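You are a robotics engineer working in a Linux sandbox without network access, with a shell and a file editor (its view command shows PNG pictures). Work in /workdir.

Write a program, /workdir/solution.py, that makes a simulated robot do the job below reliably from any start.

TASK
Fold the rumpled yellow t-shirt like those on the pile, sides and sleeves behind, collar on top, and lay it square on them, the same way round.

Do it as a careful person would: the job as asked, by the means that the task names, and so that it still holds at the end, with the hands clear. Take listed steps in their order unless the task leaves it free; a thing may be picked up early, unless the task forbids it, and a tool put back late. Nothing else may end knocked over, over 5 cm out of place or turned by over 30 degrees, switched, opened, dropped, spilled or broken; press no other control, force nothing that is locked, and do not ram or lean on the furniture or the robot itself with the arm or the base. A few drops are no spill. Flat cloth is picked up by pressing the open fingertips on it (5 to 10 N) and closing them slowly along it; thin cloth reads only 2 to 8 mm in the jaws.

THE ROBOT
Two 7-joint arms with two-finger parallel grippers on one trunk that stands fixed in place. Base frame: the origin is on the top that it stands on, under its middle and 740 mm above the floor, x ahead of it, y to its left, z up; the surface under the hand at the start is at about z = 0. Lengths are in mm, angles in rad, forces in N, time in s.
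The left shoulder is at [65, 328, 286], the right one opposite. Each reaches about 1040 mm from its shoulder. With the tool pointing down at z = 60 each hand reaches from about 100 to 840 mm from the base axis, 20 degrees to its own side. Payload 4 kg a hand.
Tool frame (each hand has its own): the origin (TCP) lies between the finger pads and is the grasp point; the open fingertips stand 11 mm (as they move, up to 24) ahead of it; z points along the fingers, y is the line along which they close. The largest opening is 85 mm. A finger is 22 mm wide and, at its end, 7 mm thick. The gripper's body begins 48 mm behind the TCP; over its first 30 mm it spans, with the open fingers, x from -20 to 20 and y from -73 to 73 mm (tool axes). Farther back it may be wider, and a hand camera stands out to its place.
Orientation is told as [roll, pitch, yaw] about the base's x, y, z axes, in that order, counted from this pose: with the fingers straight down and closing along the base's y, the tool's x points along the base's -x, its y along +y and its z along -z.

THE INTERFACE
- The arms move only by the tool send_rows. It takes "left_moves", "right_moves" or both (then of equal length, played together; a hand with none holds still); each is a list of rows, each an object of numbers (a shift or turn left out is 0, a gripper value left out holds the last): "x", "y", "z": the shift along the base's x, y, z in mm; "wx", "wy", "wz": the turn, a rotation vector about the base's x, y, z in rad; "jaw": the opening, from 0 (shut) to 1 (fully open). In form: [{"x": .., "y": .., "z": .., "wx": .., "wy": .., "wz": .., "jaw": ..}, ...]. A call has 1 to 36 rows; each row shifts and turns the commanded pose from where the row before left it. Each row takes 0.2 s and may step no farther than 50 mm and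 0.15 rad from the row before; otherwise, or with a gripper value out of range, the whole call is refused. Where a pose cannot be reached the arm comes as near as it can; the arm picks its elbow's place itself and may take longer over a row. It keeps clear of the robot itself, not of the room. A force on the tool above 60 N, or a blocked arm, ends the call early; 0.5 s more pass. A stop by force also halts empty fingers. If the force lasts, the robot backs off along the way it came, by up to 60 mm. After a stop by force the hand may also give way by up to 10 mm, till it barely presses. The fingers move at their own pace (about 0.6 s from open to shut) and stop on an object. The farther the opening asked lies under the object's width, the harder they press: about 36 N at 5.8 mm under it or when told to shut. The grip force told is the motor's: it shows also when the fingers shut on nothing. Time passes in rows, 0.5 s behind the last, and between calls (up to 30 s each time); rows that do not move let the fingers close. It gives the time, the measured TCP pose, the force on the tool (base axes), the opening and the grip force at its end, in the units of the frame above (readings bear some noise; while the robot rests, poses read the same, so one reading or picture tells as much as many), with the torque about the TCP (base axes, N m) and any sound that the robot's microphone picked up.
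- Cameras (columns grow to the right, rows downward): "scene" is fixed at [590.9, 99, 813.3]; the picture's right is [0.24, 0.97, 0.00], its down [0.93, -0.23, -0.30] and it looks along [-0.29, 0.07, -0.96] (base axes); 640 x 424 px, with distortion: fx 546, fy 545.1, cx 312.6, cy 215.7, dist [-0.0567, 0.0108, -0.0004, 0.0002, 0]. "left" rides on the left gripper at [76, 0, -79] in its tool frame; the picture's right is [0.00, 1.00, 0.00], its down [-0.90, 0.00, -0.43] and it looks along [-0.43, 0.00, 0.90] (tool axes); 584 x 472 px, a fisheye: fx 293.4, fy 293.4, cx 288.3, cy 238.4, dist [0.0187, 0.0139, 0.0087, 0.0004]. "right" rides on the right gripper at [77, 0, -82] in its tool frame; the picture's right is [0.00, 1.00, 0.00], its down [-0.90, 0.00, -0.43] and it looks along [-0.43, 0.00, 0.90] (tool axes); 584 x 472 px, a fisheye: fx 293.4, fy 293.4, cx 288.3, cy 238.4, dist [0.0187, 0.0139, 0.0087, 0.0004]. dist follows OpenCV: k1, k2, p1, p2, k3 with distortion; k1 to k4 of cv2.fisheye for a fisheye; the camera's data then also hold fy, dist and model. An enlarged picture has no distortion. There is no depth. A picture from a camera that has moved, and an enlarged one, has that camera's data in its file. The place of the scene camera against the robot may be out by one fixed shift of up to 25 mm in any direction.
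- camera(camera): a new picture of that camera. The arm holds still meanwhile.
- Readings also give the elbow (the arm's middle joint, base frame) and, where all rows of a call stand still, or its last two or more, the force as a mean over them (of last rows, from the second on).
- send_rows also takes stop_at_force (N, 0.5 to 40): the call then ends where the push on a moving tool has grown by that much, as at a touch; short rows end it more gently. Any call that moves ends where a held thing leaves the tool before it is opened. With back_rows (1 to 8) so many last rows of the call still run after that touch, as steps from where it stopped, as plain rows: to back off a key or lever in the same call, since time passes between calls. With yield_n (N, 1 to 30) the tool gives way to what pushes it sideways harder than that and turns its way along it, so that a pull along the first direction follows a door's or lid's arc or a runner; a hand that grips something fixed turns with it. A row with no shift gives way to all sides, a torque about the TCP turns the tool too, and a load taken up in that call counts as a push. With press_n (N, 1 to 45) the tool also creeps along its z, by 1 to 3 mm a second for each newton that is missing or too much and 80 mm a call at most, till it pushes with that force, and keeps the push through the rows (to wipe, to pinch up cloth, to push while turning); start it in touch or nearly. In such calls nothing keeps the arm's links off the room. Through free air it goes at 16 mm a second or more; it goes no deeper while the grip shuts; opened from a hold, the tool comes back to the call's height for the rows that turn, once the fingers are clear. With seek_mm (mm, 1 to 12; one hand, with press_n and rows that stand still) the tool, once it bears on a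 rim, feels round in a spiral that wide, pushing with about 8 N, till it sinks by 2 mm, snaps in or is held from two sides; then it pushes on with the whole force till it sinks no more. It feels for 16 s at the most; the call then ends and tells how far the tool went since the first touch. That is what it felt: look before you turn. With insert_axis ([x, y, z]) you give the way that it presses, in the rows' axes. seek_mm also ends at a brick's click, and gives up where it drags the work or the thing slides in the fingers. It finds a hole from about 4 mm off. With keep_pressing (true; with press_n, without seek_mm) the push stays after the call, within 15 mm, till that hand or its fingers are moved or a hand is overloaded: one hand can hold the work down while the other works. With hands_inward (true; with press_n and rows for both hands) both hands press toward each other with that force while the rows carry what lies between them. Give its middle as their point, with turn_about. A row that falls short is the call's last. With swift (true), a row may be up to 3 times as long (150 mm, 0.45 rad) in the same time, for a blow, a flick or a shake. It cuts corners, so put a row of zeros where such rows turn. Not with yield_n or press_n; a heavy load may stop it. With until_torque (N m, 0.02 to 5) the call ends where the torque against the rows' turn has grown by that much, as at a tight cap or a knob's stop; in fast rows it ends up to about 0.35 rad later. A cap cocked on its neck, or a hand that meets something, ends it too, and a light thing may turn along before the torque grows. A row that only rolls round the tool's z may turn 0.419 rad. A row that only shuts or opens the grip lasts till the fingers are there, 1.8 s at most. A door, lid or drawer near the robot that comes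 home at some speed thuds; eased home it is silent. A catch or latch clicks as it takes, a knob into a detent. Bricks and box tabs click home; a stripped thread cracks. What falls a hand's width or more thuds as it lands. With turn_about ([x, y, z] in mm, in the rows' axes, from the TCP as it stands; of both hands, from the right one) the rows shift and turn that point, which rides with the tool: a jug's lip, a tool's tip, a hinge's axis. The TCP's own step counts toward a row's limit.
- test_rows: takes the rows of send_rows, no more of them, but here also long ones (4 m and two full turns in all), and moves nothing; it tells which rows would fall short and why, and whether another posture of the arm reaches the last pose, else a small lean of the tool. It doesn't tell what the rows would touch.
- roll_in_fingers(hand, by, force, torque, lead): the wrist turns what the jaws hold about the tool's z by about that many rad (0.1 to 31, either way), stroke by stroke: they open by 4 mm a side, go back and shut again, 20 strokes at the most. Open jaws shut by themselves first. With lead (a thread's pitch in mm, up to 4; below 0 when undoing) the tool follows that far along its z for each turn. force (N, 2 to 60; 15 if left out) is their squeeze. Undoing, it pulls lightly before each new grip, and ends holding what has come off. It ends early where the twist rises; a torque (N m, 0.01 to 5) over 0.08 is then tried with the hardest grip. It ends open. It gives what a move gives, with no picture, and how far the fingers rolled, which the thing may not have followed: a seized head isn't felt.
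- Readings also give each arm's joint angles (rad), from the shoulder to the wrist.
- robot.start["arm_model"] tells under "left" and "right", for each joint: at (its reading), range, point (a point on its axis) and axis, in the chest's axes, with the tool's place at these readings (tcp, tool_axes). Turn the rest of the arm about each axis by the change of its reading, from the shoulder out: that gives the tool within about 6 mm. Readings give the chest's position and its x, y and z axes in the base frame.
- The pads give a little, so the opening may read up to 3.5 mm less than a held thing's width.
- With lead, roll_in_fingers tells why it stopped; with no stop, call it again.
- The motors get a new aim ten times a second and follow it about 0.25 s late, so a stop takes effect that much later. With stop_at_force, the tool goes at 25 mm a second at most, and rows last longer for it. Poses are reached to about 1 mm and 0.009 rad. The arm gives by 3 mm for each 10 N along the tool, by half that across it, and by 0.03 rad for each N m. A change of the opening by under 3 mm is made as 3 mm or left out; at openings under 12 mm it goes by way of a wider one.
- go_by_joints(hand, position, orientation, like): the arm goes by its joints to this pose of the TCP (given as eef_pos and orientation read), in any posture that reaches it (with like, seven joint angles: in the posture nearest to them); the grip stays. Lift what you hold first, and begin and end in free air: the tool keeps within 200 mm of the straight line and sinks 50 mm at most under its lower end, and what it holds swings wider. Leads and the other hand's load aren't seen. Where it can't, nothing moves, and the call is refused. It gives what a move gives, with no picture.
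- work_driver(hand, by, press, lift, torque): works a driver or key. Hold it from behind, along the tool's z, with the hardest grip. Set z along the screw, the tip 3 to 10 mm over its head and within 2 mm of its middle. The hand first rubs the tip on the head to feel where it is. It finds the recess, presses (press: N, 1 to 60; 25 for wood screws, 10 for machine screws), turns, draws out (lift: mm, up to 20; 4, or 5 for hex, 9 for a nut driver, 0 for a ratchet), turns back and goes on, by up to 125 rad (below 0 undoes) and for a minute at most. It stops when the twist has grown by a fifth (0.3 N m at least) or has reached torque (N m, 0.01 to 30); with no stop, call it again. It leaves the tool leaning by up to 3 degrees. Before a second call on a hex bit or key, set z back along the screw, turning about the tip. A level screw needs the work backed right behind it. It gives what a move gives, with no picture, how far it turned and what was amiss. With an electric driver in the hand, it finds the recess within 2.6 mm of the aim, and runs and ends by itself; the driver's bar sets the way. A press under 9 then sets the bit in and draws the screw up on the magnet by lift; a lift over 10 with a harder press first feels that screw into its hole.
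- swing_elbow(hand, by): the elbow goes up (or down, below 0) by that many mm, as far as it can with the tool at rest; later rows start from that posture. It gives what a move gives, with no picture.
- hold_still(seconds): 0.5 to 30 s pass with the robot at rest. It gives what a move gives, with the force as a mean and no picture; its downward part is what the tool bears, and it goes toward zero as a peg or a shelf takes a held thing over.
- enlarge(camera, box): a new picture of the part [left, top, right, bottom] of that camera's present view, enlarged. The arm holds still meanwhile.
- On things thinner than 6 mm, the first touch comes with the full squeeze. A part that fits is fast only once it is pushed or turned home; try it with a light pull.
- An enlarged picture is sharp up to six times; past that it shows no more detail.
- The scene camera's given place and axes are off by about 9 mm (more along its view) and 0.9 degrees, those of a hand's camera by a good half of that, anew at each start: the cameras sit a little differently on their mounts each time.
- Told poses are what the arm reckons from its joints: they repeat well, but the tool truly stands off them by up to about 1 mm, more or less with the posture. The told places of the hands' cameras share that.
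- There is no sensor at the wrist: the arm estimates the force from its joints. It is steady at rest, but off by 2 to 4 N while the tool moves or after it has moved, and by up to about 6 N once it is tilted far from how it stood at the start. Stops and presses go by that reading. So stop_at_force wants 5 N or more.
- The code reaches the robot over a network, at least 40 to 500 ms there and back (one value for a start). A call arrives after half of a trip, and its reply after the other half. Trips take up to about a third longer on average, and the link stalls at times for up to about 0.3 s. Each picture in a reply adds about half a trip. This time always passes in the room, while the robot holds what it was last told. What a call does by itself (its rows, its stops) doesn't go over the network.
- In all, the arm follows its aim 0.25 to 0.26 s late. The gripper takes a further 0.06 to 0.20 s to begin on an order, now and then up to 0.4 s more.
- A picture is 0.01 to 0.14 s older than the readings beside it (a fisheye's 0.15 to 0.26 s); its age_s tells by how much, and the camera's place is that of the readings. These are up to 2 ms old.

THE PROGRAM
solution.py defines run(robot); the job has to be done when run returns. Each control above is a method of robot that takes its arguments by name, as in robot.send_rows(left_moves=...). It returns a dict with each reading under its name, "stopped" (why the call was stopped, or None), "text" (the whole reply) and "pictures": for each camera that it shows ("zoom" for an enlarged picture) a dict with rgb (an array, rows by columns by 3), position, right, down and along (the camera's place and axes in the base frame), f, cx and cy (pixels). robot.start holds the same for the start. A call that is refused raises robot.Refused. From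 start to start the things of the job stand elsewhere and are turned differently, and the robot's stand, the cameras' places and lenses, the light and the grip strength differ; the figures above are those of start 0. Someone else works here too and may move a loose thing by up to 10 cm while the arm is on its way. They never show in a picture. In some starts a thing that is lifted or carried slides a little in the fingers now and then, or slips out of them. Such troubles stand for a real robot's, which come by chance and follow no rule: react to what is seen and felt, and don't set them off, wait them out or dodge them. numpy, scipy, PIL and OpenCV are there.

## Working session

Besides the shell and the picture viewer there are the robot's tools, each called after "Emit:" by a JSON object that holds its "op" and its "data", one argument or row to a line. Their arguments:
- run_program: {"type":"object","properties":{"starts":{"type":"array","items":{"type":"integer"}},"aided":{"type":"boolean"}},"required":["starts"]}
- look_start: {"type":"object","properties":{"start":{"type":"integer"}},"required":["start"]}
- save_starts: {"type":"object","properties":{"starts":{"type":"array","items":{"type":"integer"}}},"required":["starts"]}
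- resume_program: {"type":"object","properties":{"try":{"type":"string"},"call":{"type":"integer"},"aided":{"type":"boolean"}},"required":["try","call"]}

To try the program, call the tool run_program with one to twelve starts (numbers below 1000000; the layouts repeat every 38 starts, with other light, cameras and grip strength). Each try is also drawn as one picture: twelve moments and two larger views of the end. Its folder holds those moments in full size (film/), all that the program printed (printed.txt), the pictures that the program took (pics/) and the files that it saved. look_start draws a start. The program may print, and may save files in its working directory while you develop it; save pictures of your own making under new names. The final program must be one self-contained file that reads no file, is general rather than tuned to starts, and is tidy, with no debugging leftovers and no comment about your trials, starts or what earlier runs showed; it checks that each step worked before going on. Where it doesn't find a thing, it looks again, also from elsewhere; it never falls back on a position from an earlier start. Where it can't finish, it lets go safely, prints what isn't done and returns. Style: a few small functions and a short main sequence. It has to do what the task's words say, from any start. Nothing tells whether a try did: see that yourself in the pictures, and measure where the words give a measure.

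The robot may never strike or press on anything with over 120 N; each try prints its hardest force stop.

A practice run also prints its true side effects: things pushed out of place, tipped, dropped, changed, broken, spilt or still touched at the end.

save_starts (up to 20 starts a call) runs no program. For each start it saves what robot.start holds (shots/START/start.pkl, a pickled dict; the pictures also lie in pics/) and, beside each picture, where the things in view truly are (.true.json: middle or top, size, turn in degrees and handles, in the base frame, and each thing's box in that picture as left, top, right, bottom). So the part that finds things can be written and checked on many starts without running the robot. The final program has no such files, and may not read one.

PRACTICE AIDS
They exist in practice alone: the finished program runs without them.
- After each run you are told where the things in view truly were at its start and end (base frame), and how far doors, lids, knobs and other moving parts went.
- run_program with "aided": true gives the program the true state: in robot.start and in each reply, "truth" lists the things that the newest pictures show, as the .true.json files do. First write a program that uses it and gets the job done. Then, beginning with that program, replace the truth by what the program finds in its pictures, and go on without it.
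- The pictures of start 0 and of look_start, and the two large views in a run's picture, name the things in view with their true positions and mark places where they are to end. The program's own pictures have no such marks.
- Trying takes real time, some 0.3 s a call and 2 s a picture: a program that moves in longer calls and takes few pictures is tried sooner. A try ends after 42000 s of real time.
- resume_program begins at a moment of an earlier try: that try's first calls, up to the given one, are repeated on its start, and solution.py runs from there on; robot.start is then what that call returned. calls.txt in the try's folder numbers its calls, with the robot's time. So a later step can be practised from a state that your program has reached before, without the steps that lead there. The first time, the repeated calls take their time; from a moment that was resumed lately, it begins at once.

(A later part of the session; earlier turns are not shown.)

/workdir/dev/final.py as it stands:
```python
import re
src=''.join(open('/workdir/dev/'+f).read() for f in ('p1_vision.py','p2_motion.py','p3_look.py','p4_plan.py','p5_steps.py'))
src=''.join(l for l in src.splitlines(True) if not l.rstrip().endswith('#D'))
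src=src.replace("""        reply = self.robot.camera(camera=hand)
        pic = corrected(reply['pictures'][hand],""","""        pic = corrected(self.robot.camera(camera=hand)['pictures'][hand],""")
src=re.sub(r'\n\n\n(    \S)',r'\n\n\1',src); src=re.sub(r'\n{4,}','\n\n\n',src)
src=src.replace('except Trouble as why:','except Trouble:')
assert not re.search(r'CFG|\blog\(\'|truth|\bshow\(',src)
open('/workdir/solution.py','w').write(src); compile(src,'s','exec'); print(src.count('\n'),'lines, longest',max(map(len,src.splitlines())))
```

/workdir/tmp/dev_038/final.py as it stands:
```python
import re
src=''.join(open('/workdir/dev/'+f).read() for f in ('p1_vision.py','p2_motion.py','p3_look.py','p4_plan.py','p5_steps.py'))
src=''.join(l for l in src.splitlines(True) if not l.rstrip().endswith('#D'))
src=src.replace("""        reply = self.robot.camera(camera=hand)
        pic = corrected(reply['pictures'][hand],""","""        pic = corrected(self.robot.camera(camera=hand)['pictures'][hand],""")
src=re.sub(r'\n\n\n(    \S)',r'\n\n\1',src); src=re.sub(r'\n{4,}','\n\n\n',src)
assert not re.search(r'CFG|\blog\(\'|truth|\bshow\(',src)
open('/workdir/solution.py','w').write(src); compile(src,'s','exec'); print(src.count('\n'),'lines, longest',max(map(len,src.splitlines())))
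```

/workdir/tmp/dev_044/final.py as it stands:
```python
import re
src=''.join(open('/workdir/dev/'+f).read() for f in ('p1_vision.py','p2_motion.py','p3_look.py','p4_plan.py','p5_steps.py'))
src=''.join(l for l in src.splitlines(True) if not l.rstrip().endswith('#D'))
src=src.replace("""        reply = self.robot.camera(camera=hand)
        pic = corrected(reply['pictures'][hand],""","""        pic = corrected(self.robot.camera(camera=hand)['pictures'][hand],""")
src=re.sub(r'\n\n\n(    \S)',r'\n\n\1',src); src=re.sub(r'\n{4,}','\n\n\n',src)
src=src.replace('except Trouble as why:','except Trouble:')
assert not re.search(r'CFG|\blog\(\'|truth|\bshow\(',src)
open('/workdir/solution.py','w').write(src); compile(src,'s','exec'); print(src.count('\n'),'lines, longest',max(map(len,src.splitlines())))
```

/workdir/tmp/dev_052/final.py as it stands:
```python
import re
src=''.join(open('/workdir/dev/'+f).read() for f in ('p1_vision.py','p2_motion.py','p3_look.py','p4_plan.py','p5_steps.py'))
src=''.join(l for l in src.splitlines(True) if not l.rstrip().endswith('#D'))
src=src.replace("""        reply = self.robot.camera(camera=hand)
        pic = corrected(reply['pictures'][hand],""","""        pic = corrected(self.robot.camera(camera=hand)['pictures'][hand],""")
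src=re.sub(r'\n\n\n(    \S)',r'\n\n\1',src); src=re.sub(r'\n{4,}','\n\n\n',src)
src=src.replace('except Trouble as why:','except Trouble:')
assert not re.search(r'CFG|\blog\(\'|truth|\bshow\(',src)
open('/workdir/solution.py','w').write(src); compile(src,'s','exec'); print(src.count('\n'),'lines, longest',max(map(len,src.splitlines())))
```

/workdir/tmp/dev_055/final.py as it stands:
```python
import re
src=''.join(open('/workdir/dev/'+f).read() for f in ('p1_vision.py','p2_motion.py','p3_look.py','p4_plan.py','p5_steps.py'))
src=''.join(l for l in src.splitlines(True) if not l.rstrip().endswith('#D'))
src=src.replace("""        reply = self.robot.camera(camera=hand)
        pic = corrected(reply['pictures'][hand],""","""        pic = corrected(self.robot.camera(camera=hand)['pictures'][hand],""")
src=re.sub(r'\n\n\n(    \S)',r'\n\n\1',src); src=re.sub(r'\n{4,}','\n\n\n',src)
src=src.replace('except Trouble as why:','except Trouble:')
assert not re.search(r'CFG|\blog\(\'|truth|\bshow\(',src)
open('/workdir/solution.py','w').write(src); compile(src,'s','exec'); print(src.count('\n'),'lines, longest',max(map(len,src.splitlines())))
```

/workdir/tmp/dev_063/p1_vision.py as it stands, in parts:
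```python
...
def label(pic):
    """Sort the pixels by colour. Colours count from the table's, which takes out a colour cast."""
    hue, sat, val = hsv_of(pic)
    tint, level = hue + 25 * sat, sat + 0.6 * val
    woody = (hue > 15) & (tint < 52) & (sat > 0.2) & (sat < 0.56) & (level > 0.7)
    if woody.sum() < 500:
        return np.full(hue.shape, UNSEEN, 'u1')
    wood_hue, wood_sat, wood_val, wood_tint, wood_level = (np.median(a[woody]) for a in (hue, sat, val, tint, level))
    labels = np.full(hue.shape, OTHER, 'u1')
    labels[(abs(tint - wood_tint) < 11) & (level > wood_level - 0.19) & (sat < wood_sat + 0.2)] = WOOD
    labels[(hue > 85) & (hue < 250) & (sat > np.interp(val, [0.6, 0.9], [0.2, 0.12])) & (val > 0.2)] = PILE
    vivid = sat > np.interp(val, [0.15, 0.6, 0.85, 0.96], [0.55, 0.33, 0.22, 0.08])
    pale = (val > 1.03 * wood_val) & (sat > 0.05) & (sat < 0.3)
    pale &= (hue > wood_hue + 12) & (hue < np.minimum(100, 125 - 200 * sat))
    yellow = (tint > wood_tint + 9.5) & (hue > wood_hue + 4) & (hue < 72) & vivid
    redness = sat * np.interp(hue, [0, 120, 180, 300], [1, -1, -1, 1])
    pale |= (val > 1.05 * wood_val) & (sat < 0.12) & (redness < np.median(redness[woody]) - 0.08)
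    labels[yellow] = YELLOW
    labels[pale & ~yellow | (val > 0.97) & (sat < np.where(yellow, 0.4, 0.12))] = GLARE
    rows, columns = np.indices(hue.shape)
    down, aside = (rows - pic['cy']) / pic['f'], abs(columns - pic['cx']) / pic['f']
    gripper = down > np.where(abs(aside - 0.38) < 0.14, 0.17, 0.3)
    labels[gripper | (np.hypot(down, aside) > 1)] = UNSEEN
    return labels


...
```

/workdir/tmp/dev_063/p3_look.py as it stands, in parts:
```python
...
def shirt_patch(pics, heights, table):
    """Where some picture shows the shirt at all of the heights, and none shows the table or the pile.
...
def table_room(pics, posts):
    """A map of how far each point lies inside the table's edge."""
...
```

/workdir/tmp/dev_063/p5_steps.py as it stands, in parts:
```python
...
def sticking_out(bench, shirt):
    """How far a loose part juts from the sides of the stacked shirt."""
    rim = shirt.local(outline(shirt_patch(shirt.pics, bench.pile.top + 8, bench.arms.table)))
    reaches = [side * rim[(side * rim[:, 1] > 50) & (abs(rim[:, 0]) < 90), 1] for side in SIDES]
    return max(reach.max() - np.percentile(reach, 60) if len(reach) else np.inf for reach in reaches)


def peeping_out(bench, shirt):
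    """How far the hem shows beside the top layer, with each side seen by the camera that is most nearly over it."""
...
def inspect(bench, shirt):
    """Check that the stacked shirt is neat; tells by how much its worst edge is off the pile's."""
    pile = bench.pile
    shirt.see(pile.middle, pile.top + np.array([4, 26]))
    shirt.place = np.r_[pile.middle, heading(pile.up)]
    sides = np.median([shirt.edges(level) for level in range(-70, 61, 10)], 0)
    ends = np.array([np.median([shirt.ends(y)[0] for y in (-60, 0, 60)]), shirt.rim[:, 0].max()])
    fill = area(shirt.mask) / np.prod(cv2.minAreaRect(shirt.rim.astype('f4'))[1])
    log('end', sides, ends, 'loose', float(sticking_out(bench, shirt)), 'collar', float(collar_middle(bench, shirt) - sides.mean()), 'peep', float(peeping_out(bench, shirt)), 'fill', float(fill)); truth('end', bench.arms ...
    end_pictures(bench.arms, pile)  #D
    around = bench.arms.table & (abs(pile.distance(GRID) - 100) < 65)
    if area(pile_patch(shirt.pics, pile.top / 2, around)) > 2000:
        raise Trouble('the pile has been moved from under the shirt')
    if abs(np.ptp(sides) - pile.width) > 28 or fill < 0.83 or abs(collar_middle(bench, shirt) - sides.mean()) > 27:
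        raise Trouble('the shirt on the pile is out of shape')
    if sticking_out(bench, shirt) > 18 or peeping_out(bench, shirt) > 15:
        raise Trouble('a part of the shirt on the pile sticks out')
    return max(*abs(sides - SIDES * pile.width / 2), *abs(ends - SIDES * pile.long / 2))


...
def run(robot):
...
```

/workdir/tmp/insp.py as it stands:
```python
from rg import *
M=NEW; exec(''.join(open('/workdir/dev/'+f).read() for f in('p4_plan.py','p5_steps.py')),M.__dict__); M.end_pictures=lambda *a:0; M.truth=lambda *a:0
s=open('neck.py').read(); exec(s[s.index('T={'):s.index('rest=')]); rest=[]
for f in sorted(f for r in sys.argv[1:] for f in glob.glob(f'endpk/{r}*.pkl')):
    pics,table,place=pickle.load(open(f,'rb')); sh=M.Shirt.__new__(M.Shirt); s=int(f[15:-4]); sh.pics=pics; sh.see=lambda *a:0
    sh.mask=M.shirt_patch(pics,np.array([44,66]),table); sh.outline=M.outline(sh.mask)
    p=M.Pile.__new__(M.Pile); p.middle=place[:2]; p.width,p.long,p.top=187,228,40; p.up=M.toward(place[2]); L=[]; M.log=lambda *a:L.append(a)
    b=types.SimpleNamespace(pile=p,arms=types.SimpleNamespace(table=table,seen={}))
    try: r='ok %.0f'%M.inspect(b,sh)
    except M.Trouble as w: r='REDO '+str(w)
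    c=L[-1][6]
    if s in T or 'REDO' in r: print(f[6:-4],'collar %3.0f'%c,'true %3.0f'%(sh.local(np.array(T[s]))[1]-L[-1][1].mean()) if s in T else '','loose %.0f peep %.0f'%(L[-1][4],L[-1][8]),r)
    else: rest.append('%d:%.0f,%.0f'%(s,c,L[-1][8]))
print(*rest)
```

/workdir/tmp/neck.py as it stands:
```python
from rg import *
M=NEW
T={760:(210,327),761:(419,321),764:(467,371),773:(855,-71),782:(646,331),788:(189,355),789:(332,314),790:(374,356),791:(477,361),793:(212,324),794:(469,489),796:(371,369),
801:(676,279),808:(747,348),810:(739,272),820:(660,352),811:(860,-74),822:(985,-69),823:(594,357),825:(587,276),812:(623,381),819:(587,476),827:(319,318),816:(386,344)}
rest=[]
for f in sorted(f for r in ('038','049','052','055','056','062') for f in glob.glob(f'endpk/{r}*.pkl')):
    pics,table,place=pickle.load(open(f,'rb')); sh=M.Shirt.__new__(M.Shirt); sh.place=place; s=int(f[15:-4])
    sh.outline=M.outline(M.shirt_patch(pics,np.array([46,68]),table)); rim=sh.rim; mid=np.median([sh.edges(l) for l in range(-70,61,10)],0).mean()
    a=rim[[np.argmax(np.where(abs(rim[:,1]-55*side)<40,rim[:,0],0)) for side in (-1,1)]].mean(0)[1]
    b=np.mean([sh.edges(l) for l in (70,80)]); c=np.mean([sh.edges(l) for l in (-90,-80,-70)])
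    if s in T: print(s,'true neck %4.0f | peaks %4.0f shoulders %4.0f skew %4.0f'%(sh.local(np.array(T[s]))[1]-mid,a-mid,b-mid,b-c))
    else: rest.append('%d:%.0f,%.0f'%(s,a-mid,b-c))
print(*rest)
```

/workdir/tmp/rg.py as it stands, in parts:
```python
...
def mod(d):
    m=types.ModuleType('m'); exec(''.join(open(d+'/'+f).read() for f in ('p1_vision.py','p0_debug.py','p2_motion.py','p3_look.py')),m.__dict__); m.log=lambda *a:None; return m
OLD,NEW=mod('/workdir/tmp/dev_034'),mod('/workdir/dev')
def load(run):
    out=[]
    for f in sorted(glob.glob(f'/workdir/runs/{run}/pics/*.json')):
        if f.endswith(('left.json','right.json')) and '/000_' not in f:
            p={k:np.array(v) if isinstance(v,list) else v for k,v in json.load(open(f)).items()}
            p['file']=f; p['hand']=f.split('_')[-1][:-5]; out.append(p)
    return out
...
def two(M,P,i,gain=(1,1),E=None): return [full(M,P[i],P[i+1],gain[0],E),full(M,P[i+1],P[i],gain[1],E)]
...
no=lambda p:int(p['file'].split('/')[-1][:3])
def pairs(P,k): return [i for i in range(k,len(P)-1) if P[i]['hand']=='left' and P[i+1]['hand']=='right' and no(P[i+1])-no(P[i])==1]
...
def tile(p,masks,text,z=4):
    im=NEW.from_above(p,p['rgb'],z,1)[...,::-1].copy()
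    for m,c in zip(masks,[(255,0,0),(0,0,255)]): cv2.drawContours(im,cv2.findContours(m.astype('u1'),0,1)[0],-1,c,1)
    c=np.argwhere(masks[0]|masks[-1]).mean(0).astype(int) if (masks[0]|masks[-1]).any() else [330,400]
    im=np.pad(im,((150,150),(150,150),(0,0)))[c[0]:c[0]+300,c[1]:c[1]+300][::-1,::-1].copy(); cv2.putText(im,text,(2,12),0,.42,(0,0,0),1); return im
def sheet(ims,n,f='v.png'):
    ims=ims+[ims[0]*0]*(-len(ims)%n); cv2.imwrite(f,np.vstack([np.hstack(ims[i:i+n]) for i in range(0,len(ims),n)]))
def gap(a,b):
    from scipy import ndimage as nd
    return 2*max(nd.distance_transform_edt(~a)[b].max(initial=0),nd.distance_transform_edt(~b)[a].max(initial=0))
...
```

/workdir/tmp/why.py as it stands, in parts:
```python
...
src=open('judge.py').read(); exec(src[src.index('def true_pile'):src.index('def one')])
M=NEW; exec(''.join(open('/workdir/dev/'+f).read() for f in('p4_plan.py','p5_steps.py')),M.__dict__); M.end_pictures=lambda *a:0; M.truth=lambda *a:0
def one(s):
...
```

```bash
cd /workdir/dev; python3 - <<'E'
s=open('p1_vision.py').read()
a="""    pale = (val > 1.03 * wood_val) & (sat > 0.05) & (sat < 0.3)
    pale &= (hue > wood_hue + 12) & (hue < np.minimum(100, 125 - 200 * sat))
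"""
b="""    pale = (val > 1.03 * wood_val) & (sat > 0.05) & (sat < 0.36) & (hue < np.minimum(100, 125 - 200 * sat))
    pale &= hue > wood_hue + np.interp(val / wood_val, [1.05, 1.12], [12, 8])
"""
assert a in s; open('p1_vision.py','w').write(s.replace(a,b))
s=open('p5_steps.py').read()
a="if sticking_out(bench, shirt) > 18 or peeping_out(bench, shirt) > 15:"
assert a in s; open('p5_steps.py','w').write(s.replace(a,"if max(sticking_out(bench, shirt), peeping_out(bench, shirt)) > 18:"))
E
cd ../tmp; cat > g3.py <<'E'
from rg import *
from multiprocessing import Pool
O=mod('/workdir/tmp/dev_063')
def one(run):
    P=load(run); k=next(i for i in range(len(P)) if P[i]['hand']==P[i+1]['hand']=='left'); out=[]; ims=[]
    ro,rn=(M.table_room([p for i in range(k+4,k+12,2) for p in two(M,P,i)],POSTS)>0 for M in (O,NEW))
    I=[i for i in pairs(P,k+12) if no(P[i])>66 and P[i]['position'][2]>300]
    for i in I[:7]+I[-1:]:
        a=O.shirt_patch(two(O,P,i),4,ro)
        if a.sum()<1000: continue
        pics=two(NEW,P,i); b=NEW.shirt_patch(pics,4,rn); out.append(round(gap(a,b)))
        if out[-1]>7: ims.append(cv2.resize(tile(pics[1],[a,b],f'{run[-3:]} {no(P[i])} {out[-1]}'),(210,210),interpolation=3))
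    print(run[9:],'t',round(gap(ro,rn)),out,flush=True); return ims
runs=[d.split('/')[-1] for r in ('063','062','056','055') for d in sorted(glob.glob(f'/workdir/runs/{r}_start*'))]
with Pool(2) as pool: R=pool.map(one,runs,1)
sheet([m for r in R for m in r][:35],7)
E
time OMP_NUM_THREADS=1 timeout 240 python3 g3.py
```

```text
877 t 0 [4, 2, 4, 4, 2, 2, 0, 0]
874 t 0 [2, 4, 2, 3, 3, 2, 0, 0]
880 t 0 [2, 2, 3, 2, 2, 0, 0, 4]
882 t 0 [0, 0, 4, 2, 3, 0, 0, 0]
886 t 0 [77, 72, 4, 2, 72, 4, 4, 0]
888 t 0 [2, 0, 2, 0, 0, 0, 0, 2]
889 t 0 [3, 4, 4, 2, 4, 0, 2, 0]
891 t 0 [4, 2, 4, 4, 4, 4, 4, 0]
904 t 0 [4, 4, 4, 4, 4, 2, 4, 2]
895 t 0 [73, 141, 4, 15, 254, 222, 64, 36]
911 t 0 [4, 2, 4, 4, 3, 3, 3, 3]
909 t 0 [4, 3, 4, 6, 4, 4, 4, 0]
801 t 0 [4, 0, 4, 6, 2, 2, 0, 0]
808 t 0 [2, 0, 0, 0, 2, 0, 2]
811 t 0 [3, 3, 4, 3, 2, 4]
810 t 0 [4, 0, 4, 4, 4, 4, 4, 0]
812 t 0 [0, 0, 0, 0, 0, 0, 0, 0]
816 t 0 [0, 0, 2, 0, 2, 0, 0, 0]
819 t 0 [4, 2, 4, 2, 0, 0, 0]
820 t 0 [4, 4, 4, 4, 3, 0, 2]
822 t 0 [4, 4, 4, 3, 0, 2]
823 t 0 [4, 0, 4, 4, 4, 2, 0, 2]
825 t 0 [2, 0, 4, 4, 3, 2, 2, 2]
827 t 0 [2, 4, 4, 3, 0, 2, 4, 0]
760 t 0 [2, 0, 4, 2, 2, 0, 0, 0]
761 t 0 [3, 3, 4, 4, 3, 3, 4, 0]
764 t 0 [4, 0, 4, 4, 4, 3, 4, 0]
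773 t 0 [6, 6, 4, 2, 6, 0]
782 t 0 [4, 0, 4, 4, 2, 3, 0, 0]
788 t 0 [4, 2, 4, 4, 2, 4, 4, 3]
789 t 0 [0, 0, 2, 3, 2, 0, 0, 0]
790 t 0 [2, 0, 2, 3, 2, 2, 0, 0]
791 t 0 [3, 0, 3, 4, 4, 2, 6, 0]
793 t 0 [3, 2, 2, 2, 4, 4, 3, 3]
794 t 0 [0, 4, 4, 4, 2, 0, 0]
796 t 0 [0, 2, 0, 0, 2, 2, 0]
610 t 0 [2, 0, 2, 0, 0, 0, 0, 2]
611 t 0 [0, 0, 0, 2, 0, 0, 2, 0]
613 t 0 [4, 0, 2, 0, 0, 2, 0, 0]
622 t 0 [0, 0, 0, 0, 0, 0, 2, 0]
626 t 0 [0, 0, 0, 0, 2, 0, 0, 0]
628 t 0 [0, 0, 4, 2, 2, 0, 0, 0]
635 t 0 [2, 0, 2, 0, 0, 0, 0, 0]
640 t 0 [4, 4, 4, 4, 2, 2, 2, 0]
648 t 0 [2, 0, 0, 0, 0, 0, 0, 0]
664 t 0 [4, 4, 4, 4, 2, 3, 2, 4]
666 t 0 [0, 0, 2, 2, 2, 0, 0, 0]
704 t 0 [4, 2, 4, 4, 4, 3, 2, 0]
real	2m7.697s
user	2m49.352s
sys	0m23.840s
```

View /workdir/tmp/v.png

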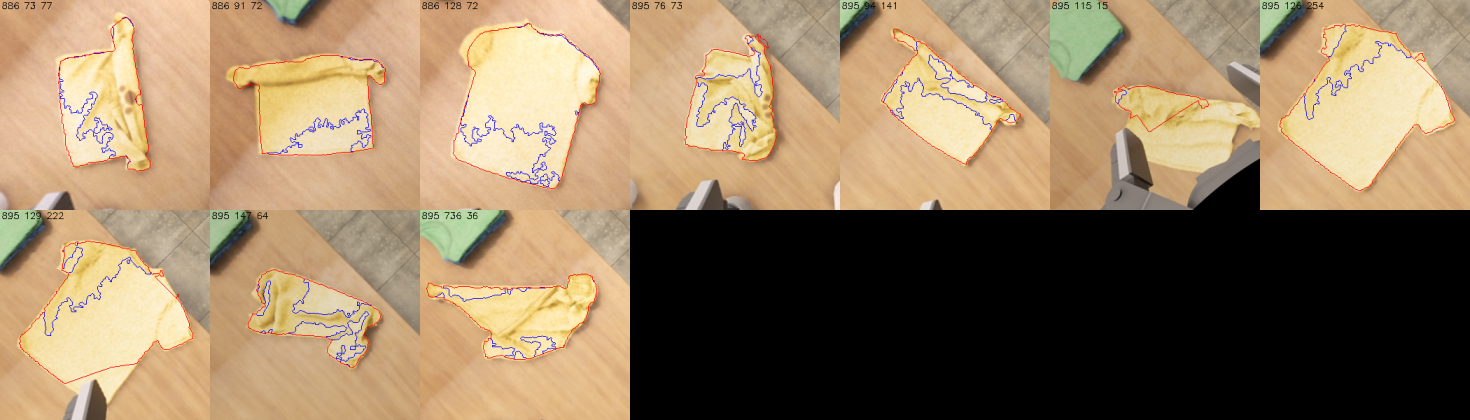

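```bash
cd /workdir/dev; python3 final.py; cd ..; cp solution.py tmp/final_064.py; diff tmp/final_063.py solution.py; python3 -B -c "import solution" && echo imports
```

```text
1263 lines, longest 126
122,123c122,123
<     pale = (val > 1.03 * wood_val) & (sat > 0.05) & (sat < 0.3)
<     pale &= (hue > wood_hue + 12) & (hue < np.minimum(100, 125 - 200 * sat))
---
>     pale = (val > 1.03 * wood_val) & (sat > 0.05) & (sat < 0.36) & (hue < np.minimum(100, 125 - 200 * sat))
>     pale &= hue > wood_hue + np.interp(val / wood_val, [1.05, 1.12], [12, 8])
1195c1195
<     if sticking_out(bench, shirt) > 18 or peeping_out(bench, shirt) > 15:
---
>     if max(sticking_out(bench, shirt), peeping_out(bench, shirt)) > 18:
imports
```

Emit:
{"op": "run_program", "data": {
  "starts": [912,913],
  "aided": false
}}

```text
start 912: the program ran to its end; ended at 365 s after 146 calls; force stops 0; side effects: none; picture: runs/064_start912/film.png
truly, at the start (base frame, mm): yellow t-shirt middle [493.0, 134.0, 32.0], its own corners (two of the hem, then the upper outer ends) [[433.0, 82.0, 1.0], [486.0, 132.0, 1.0], [592.0, 85.0, 1.0], [403.0, 162.0, 1.0]], the middle of its top edge [574.0, 166.0, 5.0], 21% lying open; folded green t-shirt middle [290.0, 398.0, 31.0], turned 136.0 degrees; folded blue t-shirt middle [277.0, 396.0, 10.0], turned 134.0 degrees
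truly, at the end (base frame, mm): yellow t-shirt middle [305.0, 410.0, 55.0], its own corners (two of the hem, then the upper outer ends) [[312.0, 310.0, 49.0], [194.0, 419.0, 49.0], [208.0, 415.0, 55.0], [323.0, 317.0, 59.0]], the middle of its top edge [229.0, 311.0, 43.0], 32% lying open; folded green t-shirt middle [290.0, 398.0, 31.0], turned 136.0 degrees; folded blue t-shirt middle [277.0, 396.0, 10.0], turned 134.0 degrees

start 913: the program ran to its end; ended at 305 s after 121 calls; force stops 0; side effects: none; picture: runs/064_start913/film.png
truly, at the start (base frame, mm): yellow t-shirt middle [508.0, -63.0, 32.0], its own corners (two of the hem, then the upper outer ends) [[428.0, -62.0, 1.0], [501.0, -59.0, 1.0], [549.0, -165.0, 1.0], [459.0, 18.0, 1.0]], the middle of its top edge [590.0, -92.0, 5.0], 21% lying open; folded green t-shirt middle [537.0, 326.0, 31.0], turned 91.0 degrees; folded blue t-shirt middle [526.0, 334.0, 10.0], turned 89.0 degrees
truly, at the end (base frame, mm): yellow t-shirt middle [550.0, 326.0, 54.0], its own corners (two of the hem, then the upper outer ends) [[476.0, 254.0, 46.0], [477.0, 386.0, 56.0], [518.0, 391.0, 61.0], [528.0, 301.0, 50.0]], the middle of its top edge [423.0, 318.0, 43.0], 31% lying open; folded green t-shirt middle [537.0, 326.0, 31.0], turned 91.0 degrees; folded blue t-shirt middle [526.0, 334.0, 10.0], turned 89.0 degrees
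```

```bash
cd /workdir/tmp; timeout 60 python3 jut.py 064 >/dev/null 2>&1; timeout 60 python3 insp.py 064; timeout 150 python3 judge.py 063 064 2>&1 | tail -16; python3 - <<'E'
import numpy as np
T={886:((823,205),46,[(744,163),(816,255)],(751,271)),912:((290,398),136,[(312,310),(194,419)],(229,311)),913:((537,326),91,[(476,254),(477,386)],(423,318)),891:((487,377),91,[(419,307),(419,426)],(380,357))}
for s,(c,a,h,n) in T.items():
    l=np.array([np.cos(np.radians(a+180)),np.sin(np.radians(a+180))]); print(s,'hem across',((np.array(h)-c)@l).round(),'neck',round((np.array(n)-c)@l))
E
cmp ../solution.py final_064.py && echo final in place
```

```text
912:20,16 913:6,7
874 L0 size 181 x 227 | edges off: sides  10   2 fold   3 collar   1 | worst point outside   5 | loose  6
877 L3 size 184 x 234 | edges off: sides   6   1 fold  -9 collar  -5 | worst point outside  11 | loose  4
880 L6 size 161 x 212 | edges off: sides 564 536 fold 114 collar  97 | worst point outside 622 | loose inf
882 L8 size 186 x 227 | edges off: sides   6   2 fold   5 collar   4 | worst point outside   6 | loose  4
886 L12 size 188 x 232 | edges off: sides  11  10 fold -15 collar -12 | worst point outside  19 | loose  6
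888 L14 size 192 x 224 | edges off: sides   1   5 fold  -3 collar  -9 | worst point outside  11 | loose  3
889 L15 size 184 x 224 | edges off: sides   1  -4 fold   6 collar   1 | worst point outside   2 | loose  4
891 L17 size 188 x 230 | edges off: sides   7   6 fold   3 collar   4 | worst point outside  10 | loose  6
895 L21 size  69 x 177 | edges off: sides 422 302 fold 114 collar  62 | worst point outside 330 | loose inf
904 L30 size 187 x 227 | edges off: sides   4   1 fold   2 collar   0 | worst point outside   6 | loose  6
909 L35 size 177 x 233 | edges off: sides   8  -4 fold   2 collar   6 | worst point outside   6 | loose  5
911 L37 size 181 x 227 | edges off: sides   7  -1 fold  -0 collar  -3 | worst point outside   8 | loose  7
886 hem across [ 85. -31.] neck 3
912 hem across [ 77. -84.] neck 17
913 hem across [ 71. -61.] neck 6
891 hem across [ 69. -50.] neck 18
final in place
```

View /workdir/tmp/v.png

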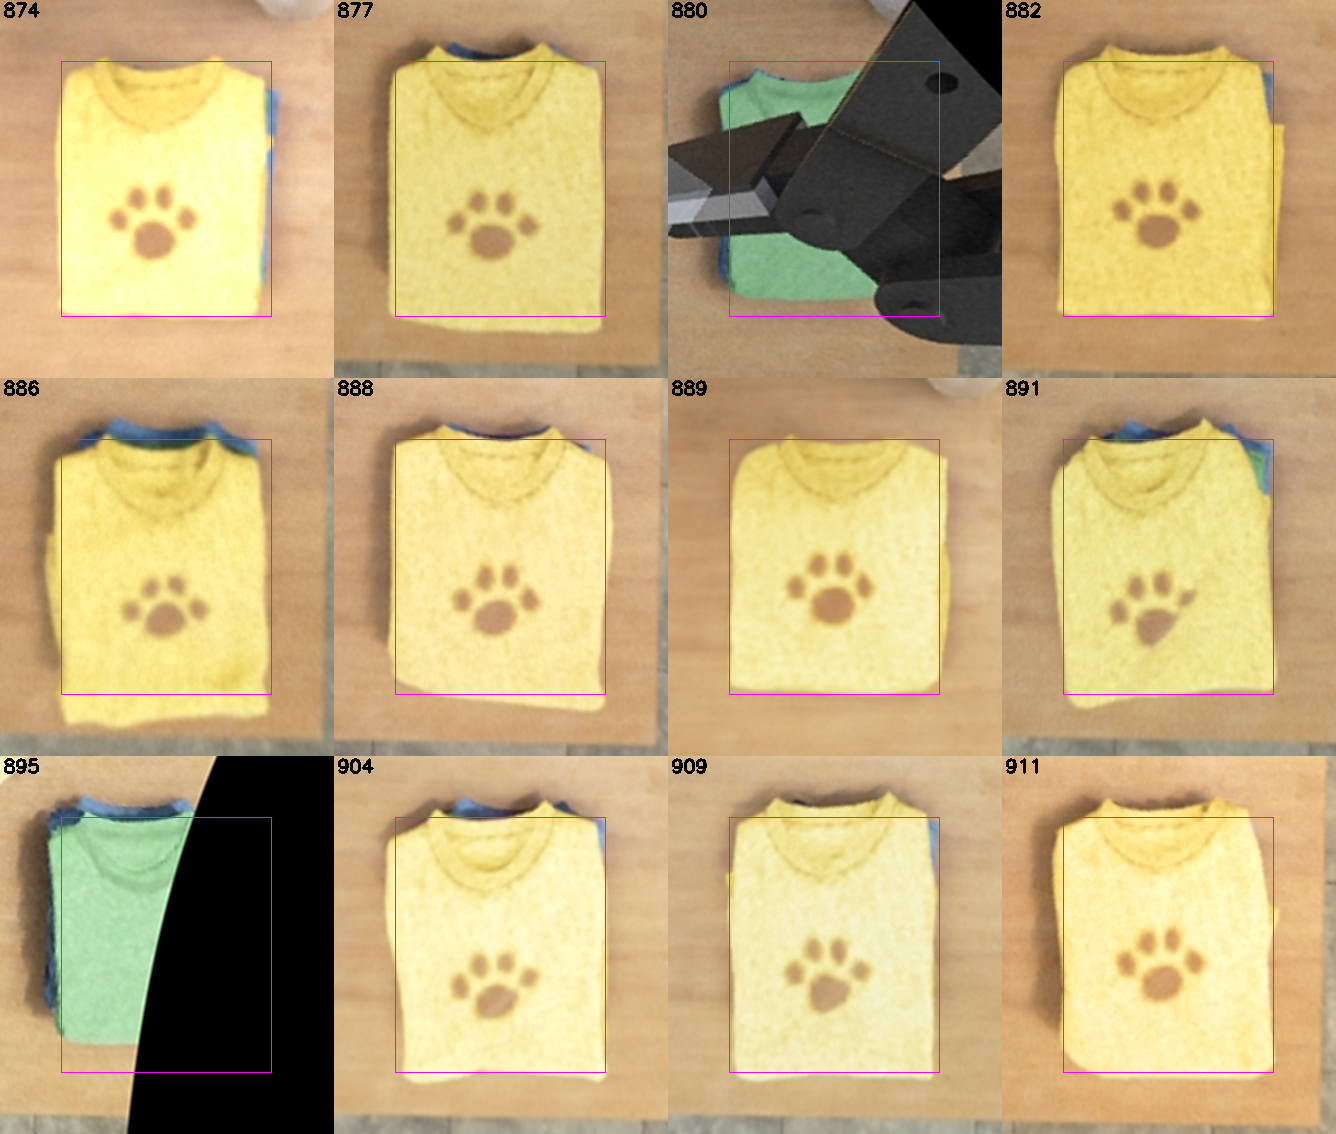

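View /workdir/runs/064_start912/film.png

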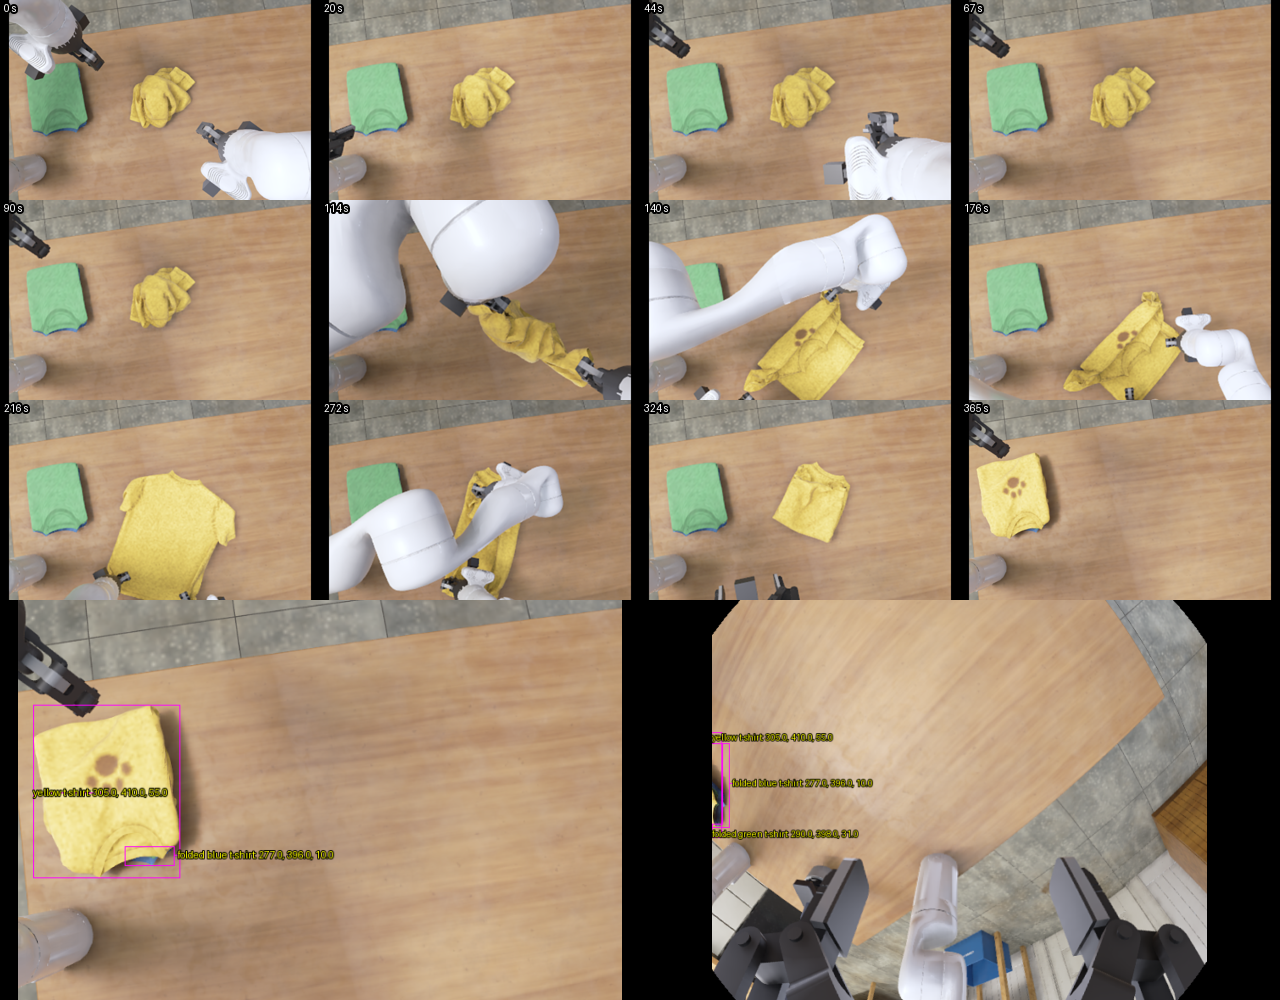

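```bash
cd /workdir/tmp; timeout 100 python3 judge.py 064 2>&1 | tail -4; cd ..; grep -nE "open\(|pickle|truth|imwrite|#D|log\('" solution.py; grep -n "#" solution.py | grep -v "# -----" | cut -c1-150
```

```text
912 L0 size 199 x 237 | edges off: sides  -2   7 fold  -4 collar   4 | worst point outside  11 | loose  6
913 L1 size 183 x 232 | edges off: sides   9   3 fold   3 collar   6 | worst point outside   6 | loose  5
176:TIP = 24                # from the TCP to the shut fingertips
177:CAMERA = [-76, 0, 103]  # from the fingertips to the hand's camera
178:LEAST_SPAN = 262        # from shoulder to wrist, with the elbow fully bent
179:MOST_ROLL = 2.8         # of the last joint, to either side
671:BITE = 36   # how far inside an edge a deep pinch is made
672:NIP = 14    # the same for a shallow one
673:TAB = 42    # how much of the folded shirt, the packet, a pinch takes up
674:INSET = 34  # from the packet's sides to the grips
996:BODY = np.arange(40.0, 221, 20)  # distances from the hem at which the shirt's sides are measured
997:MOST_TILT = 1.17                 # of fingers that stroke over cloth without dragging it
```

View /workdir/tmp/v.png

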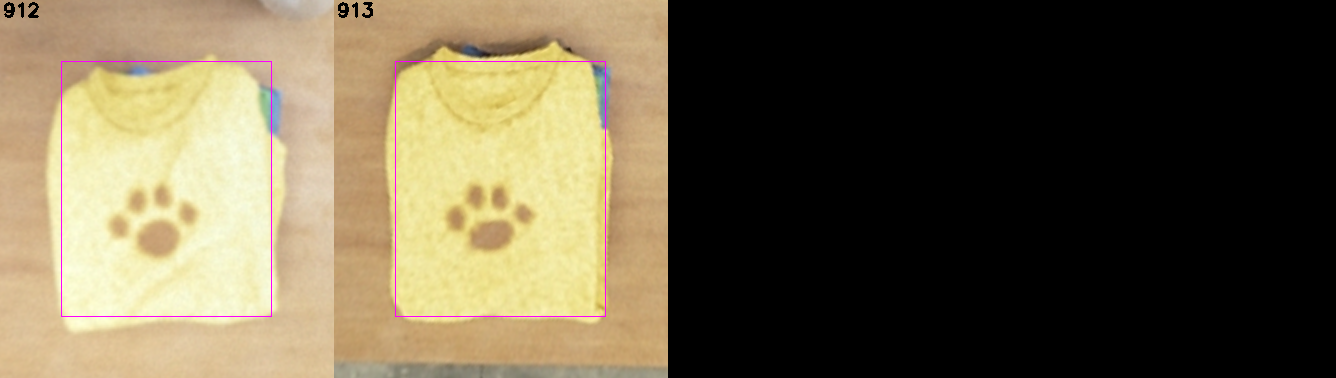

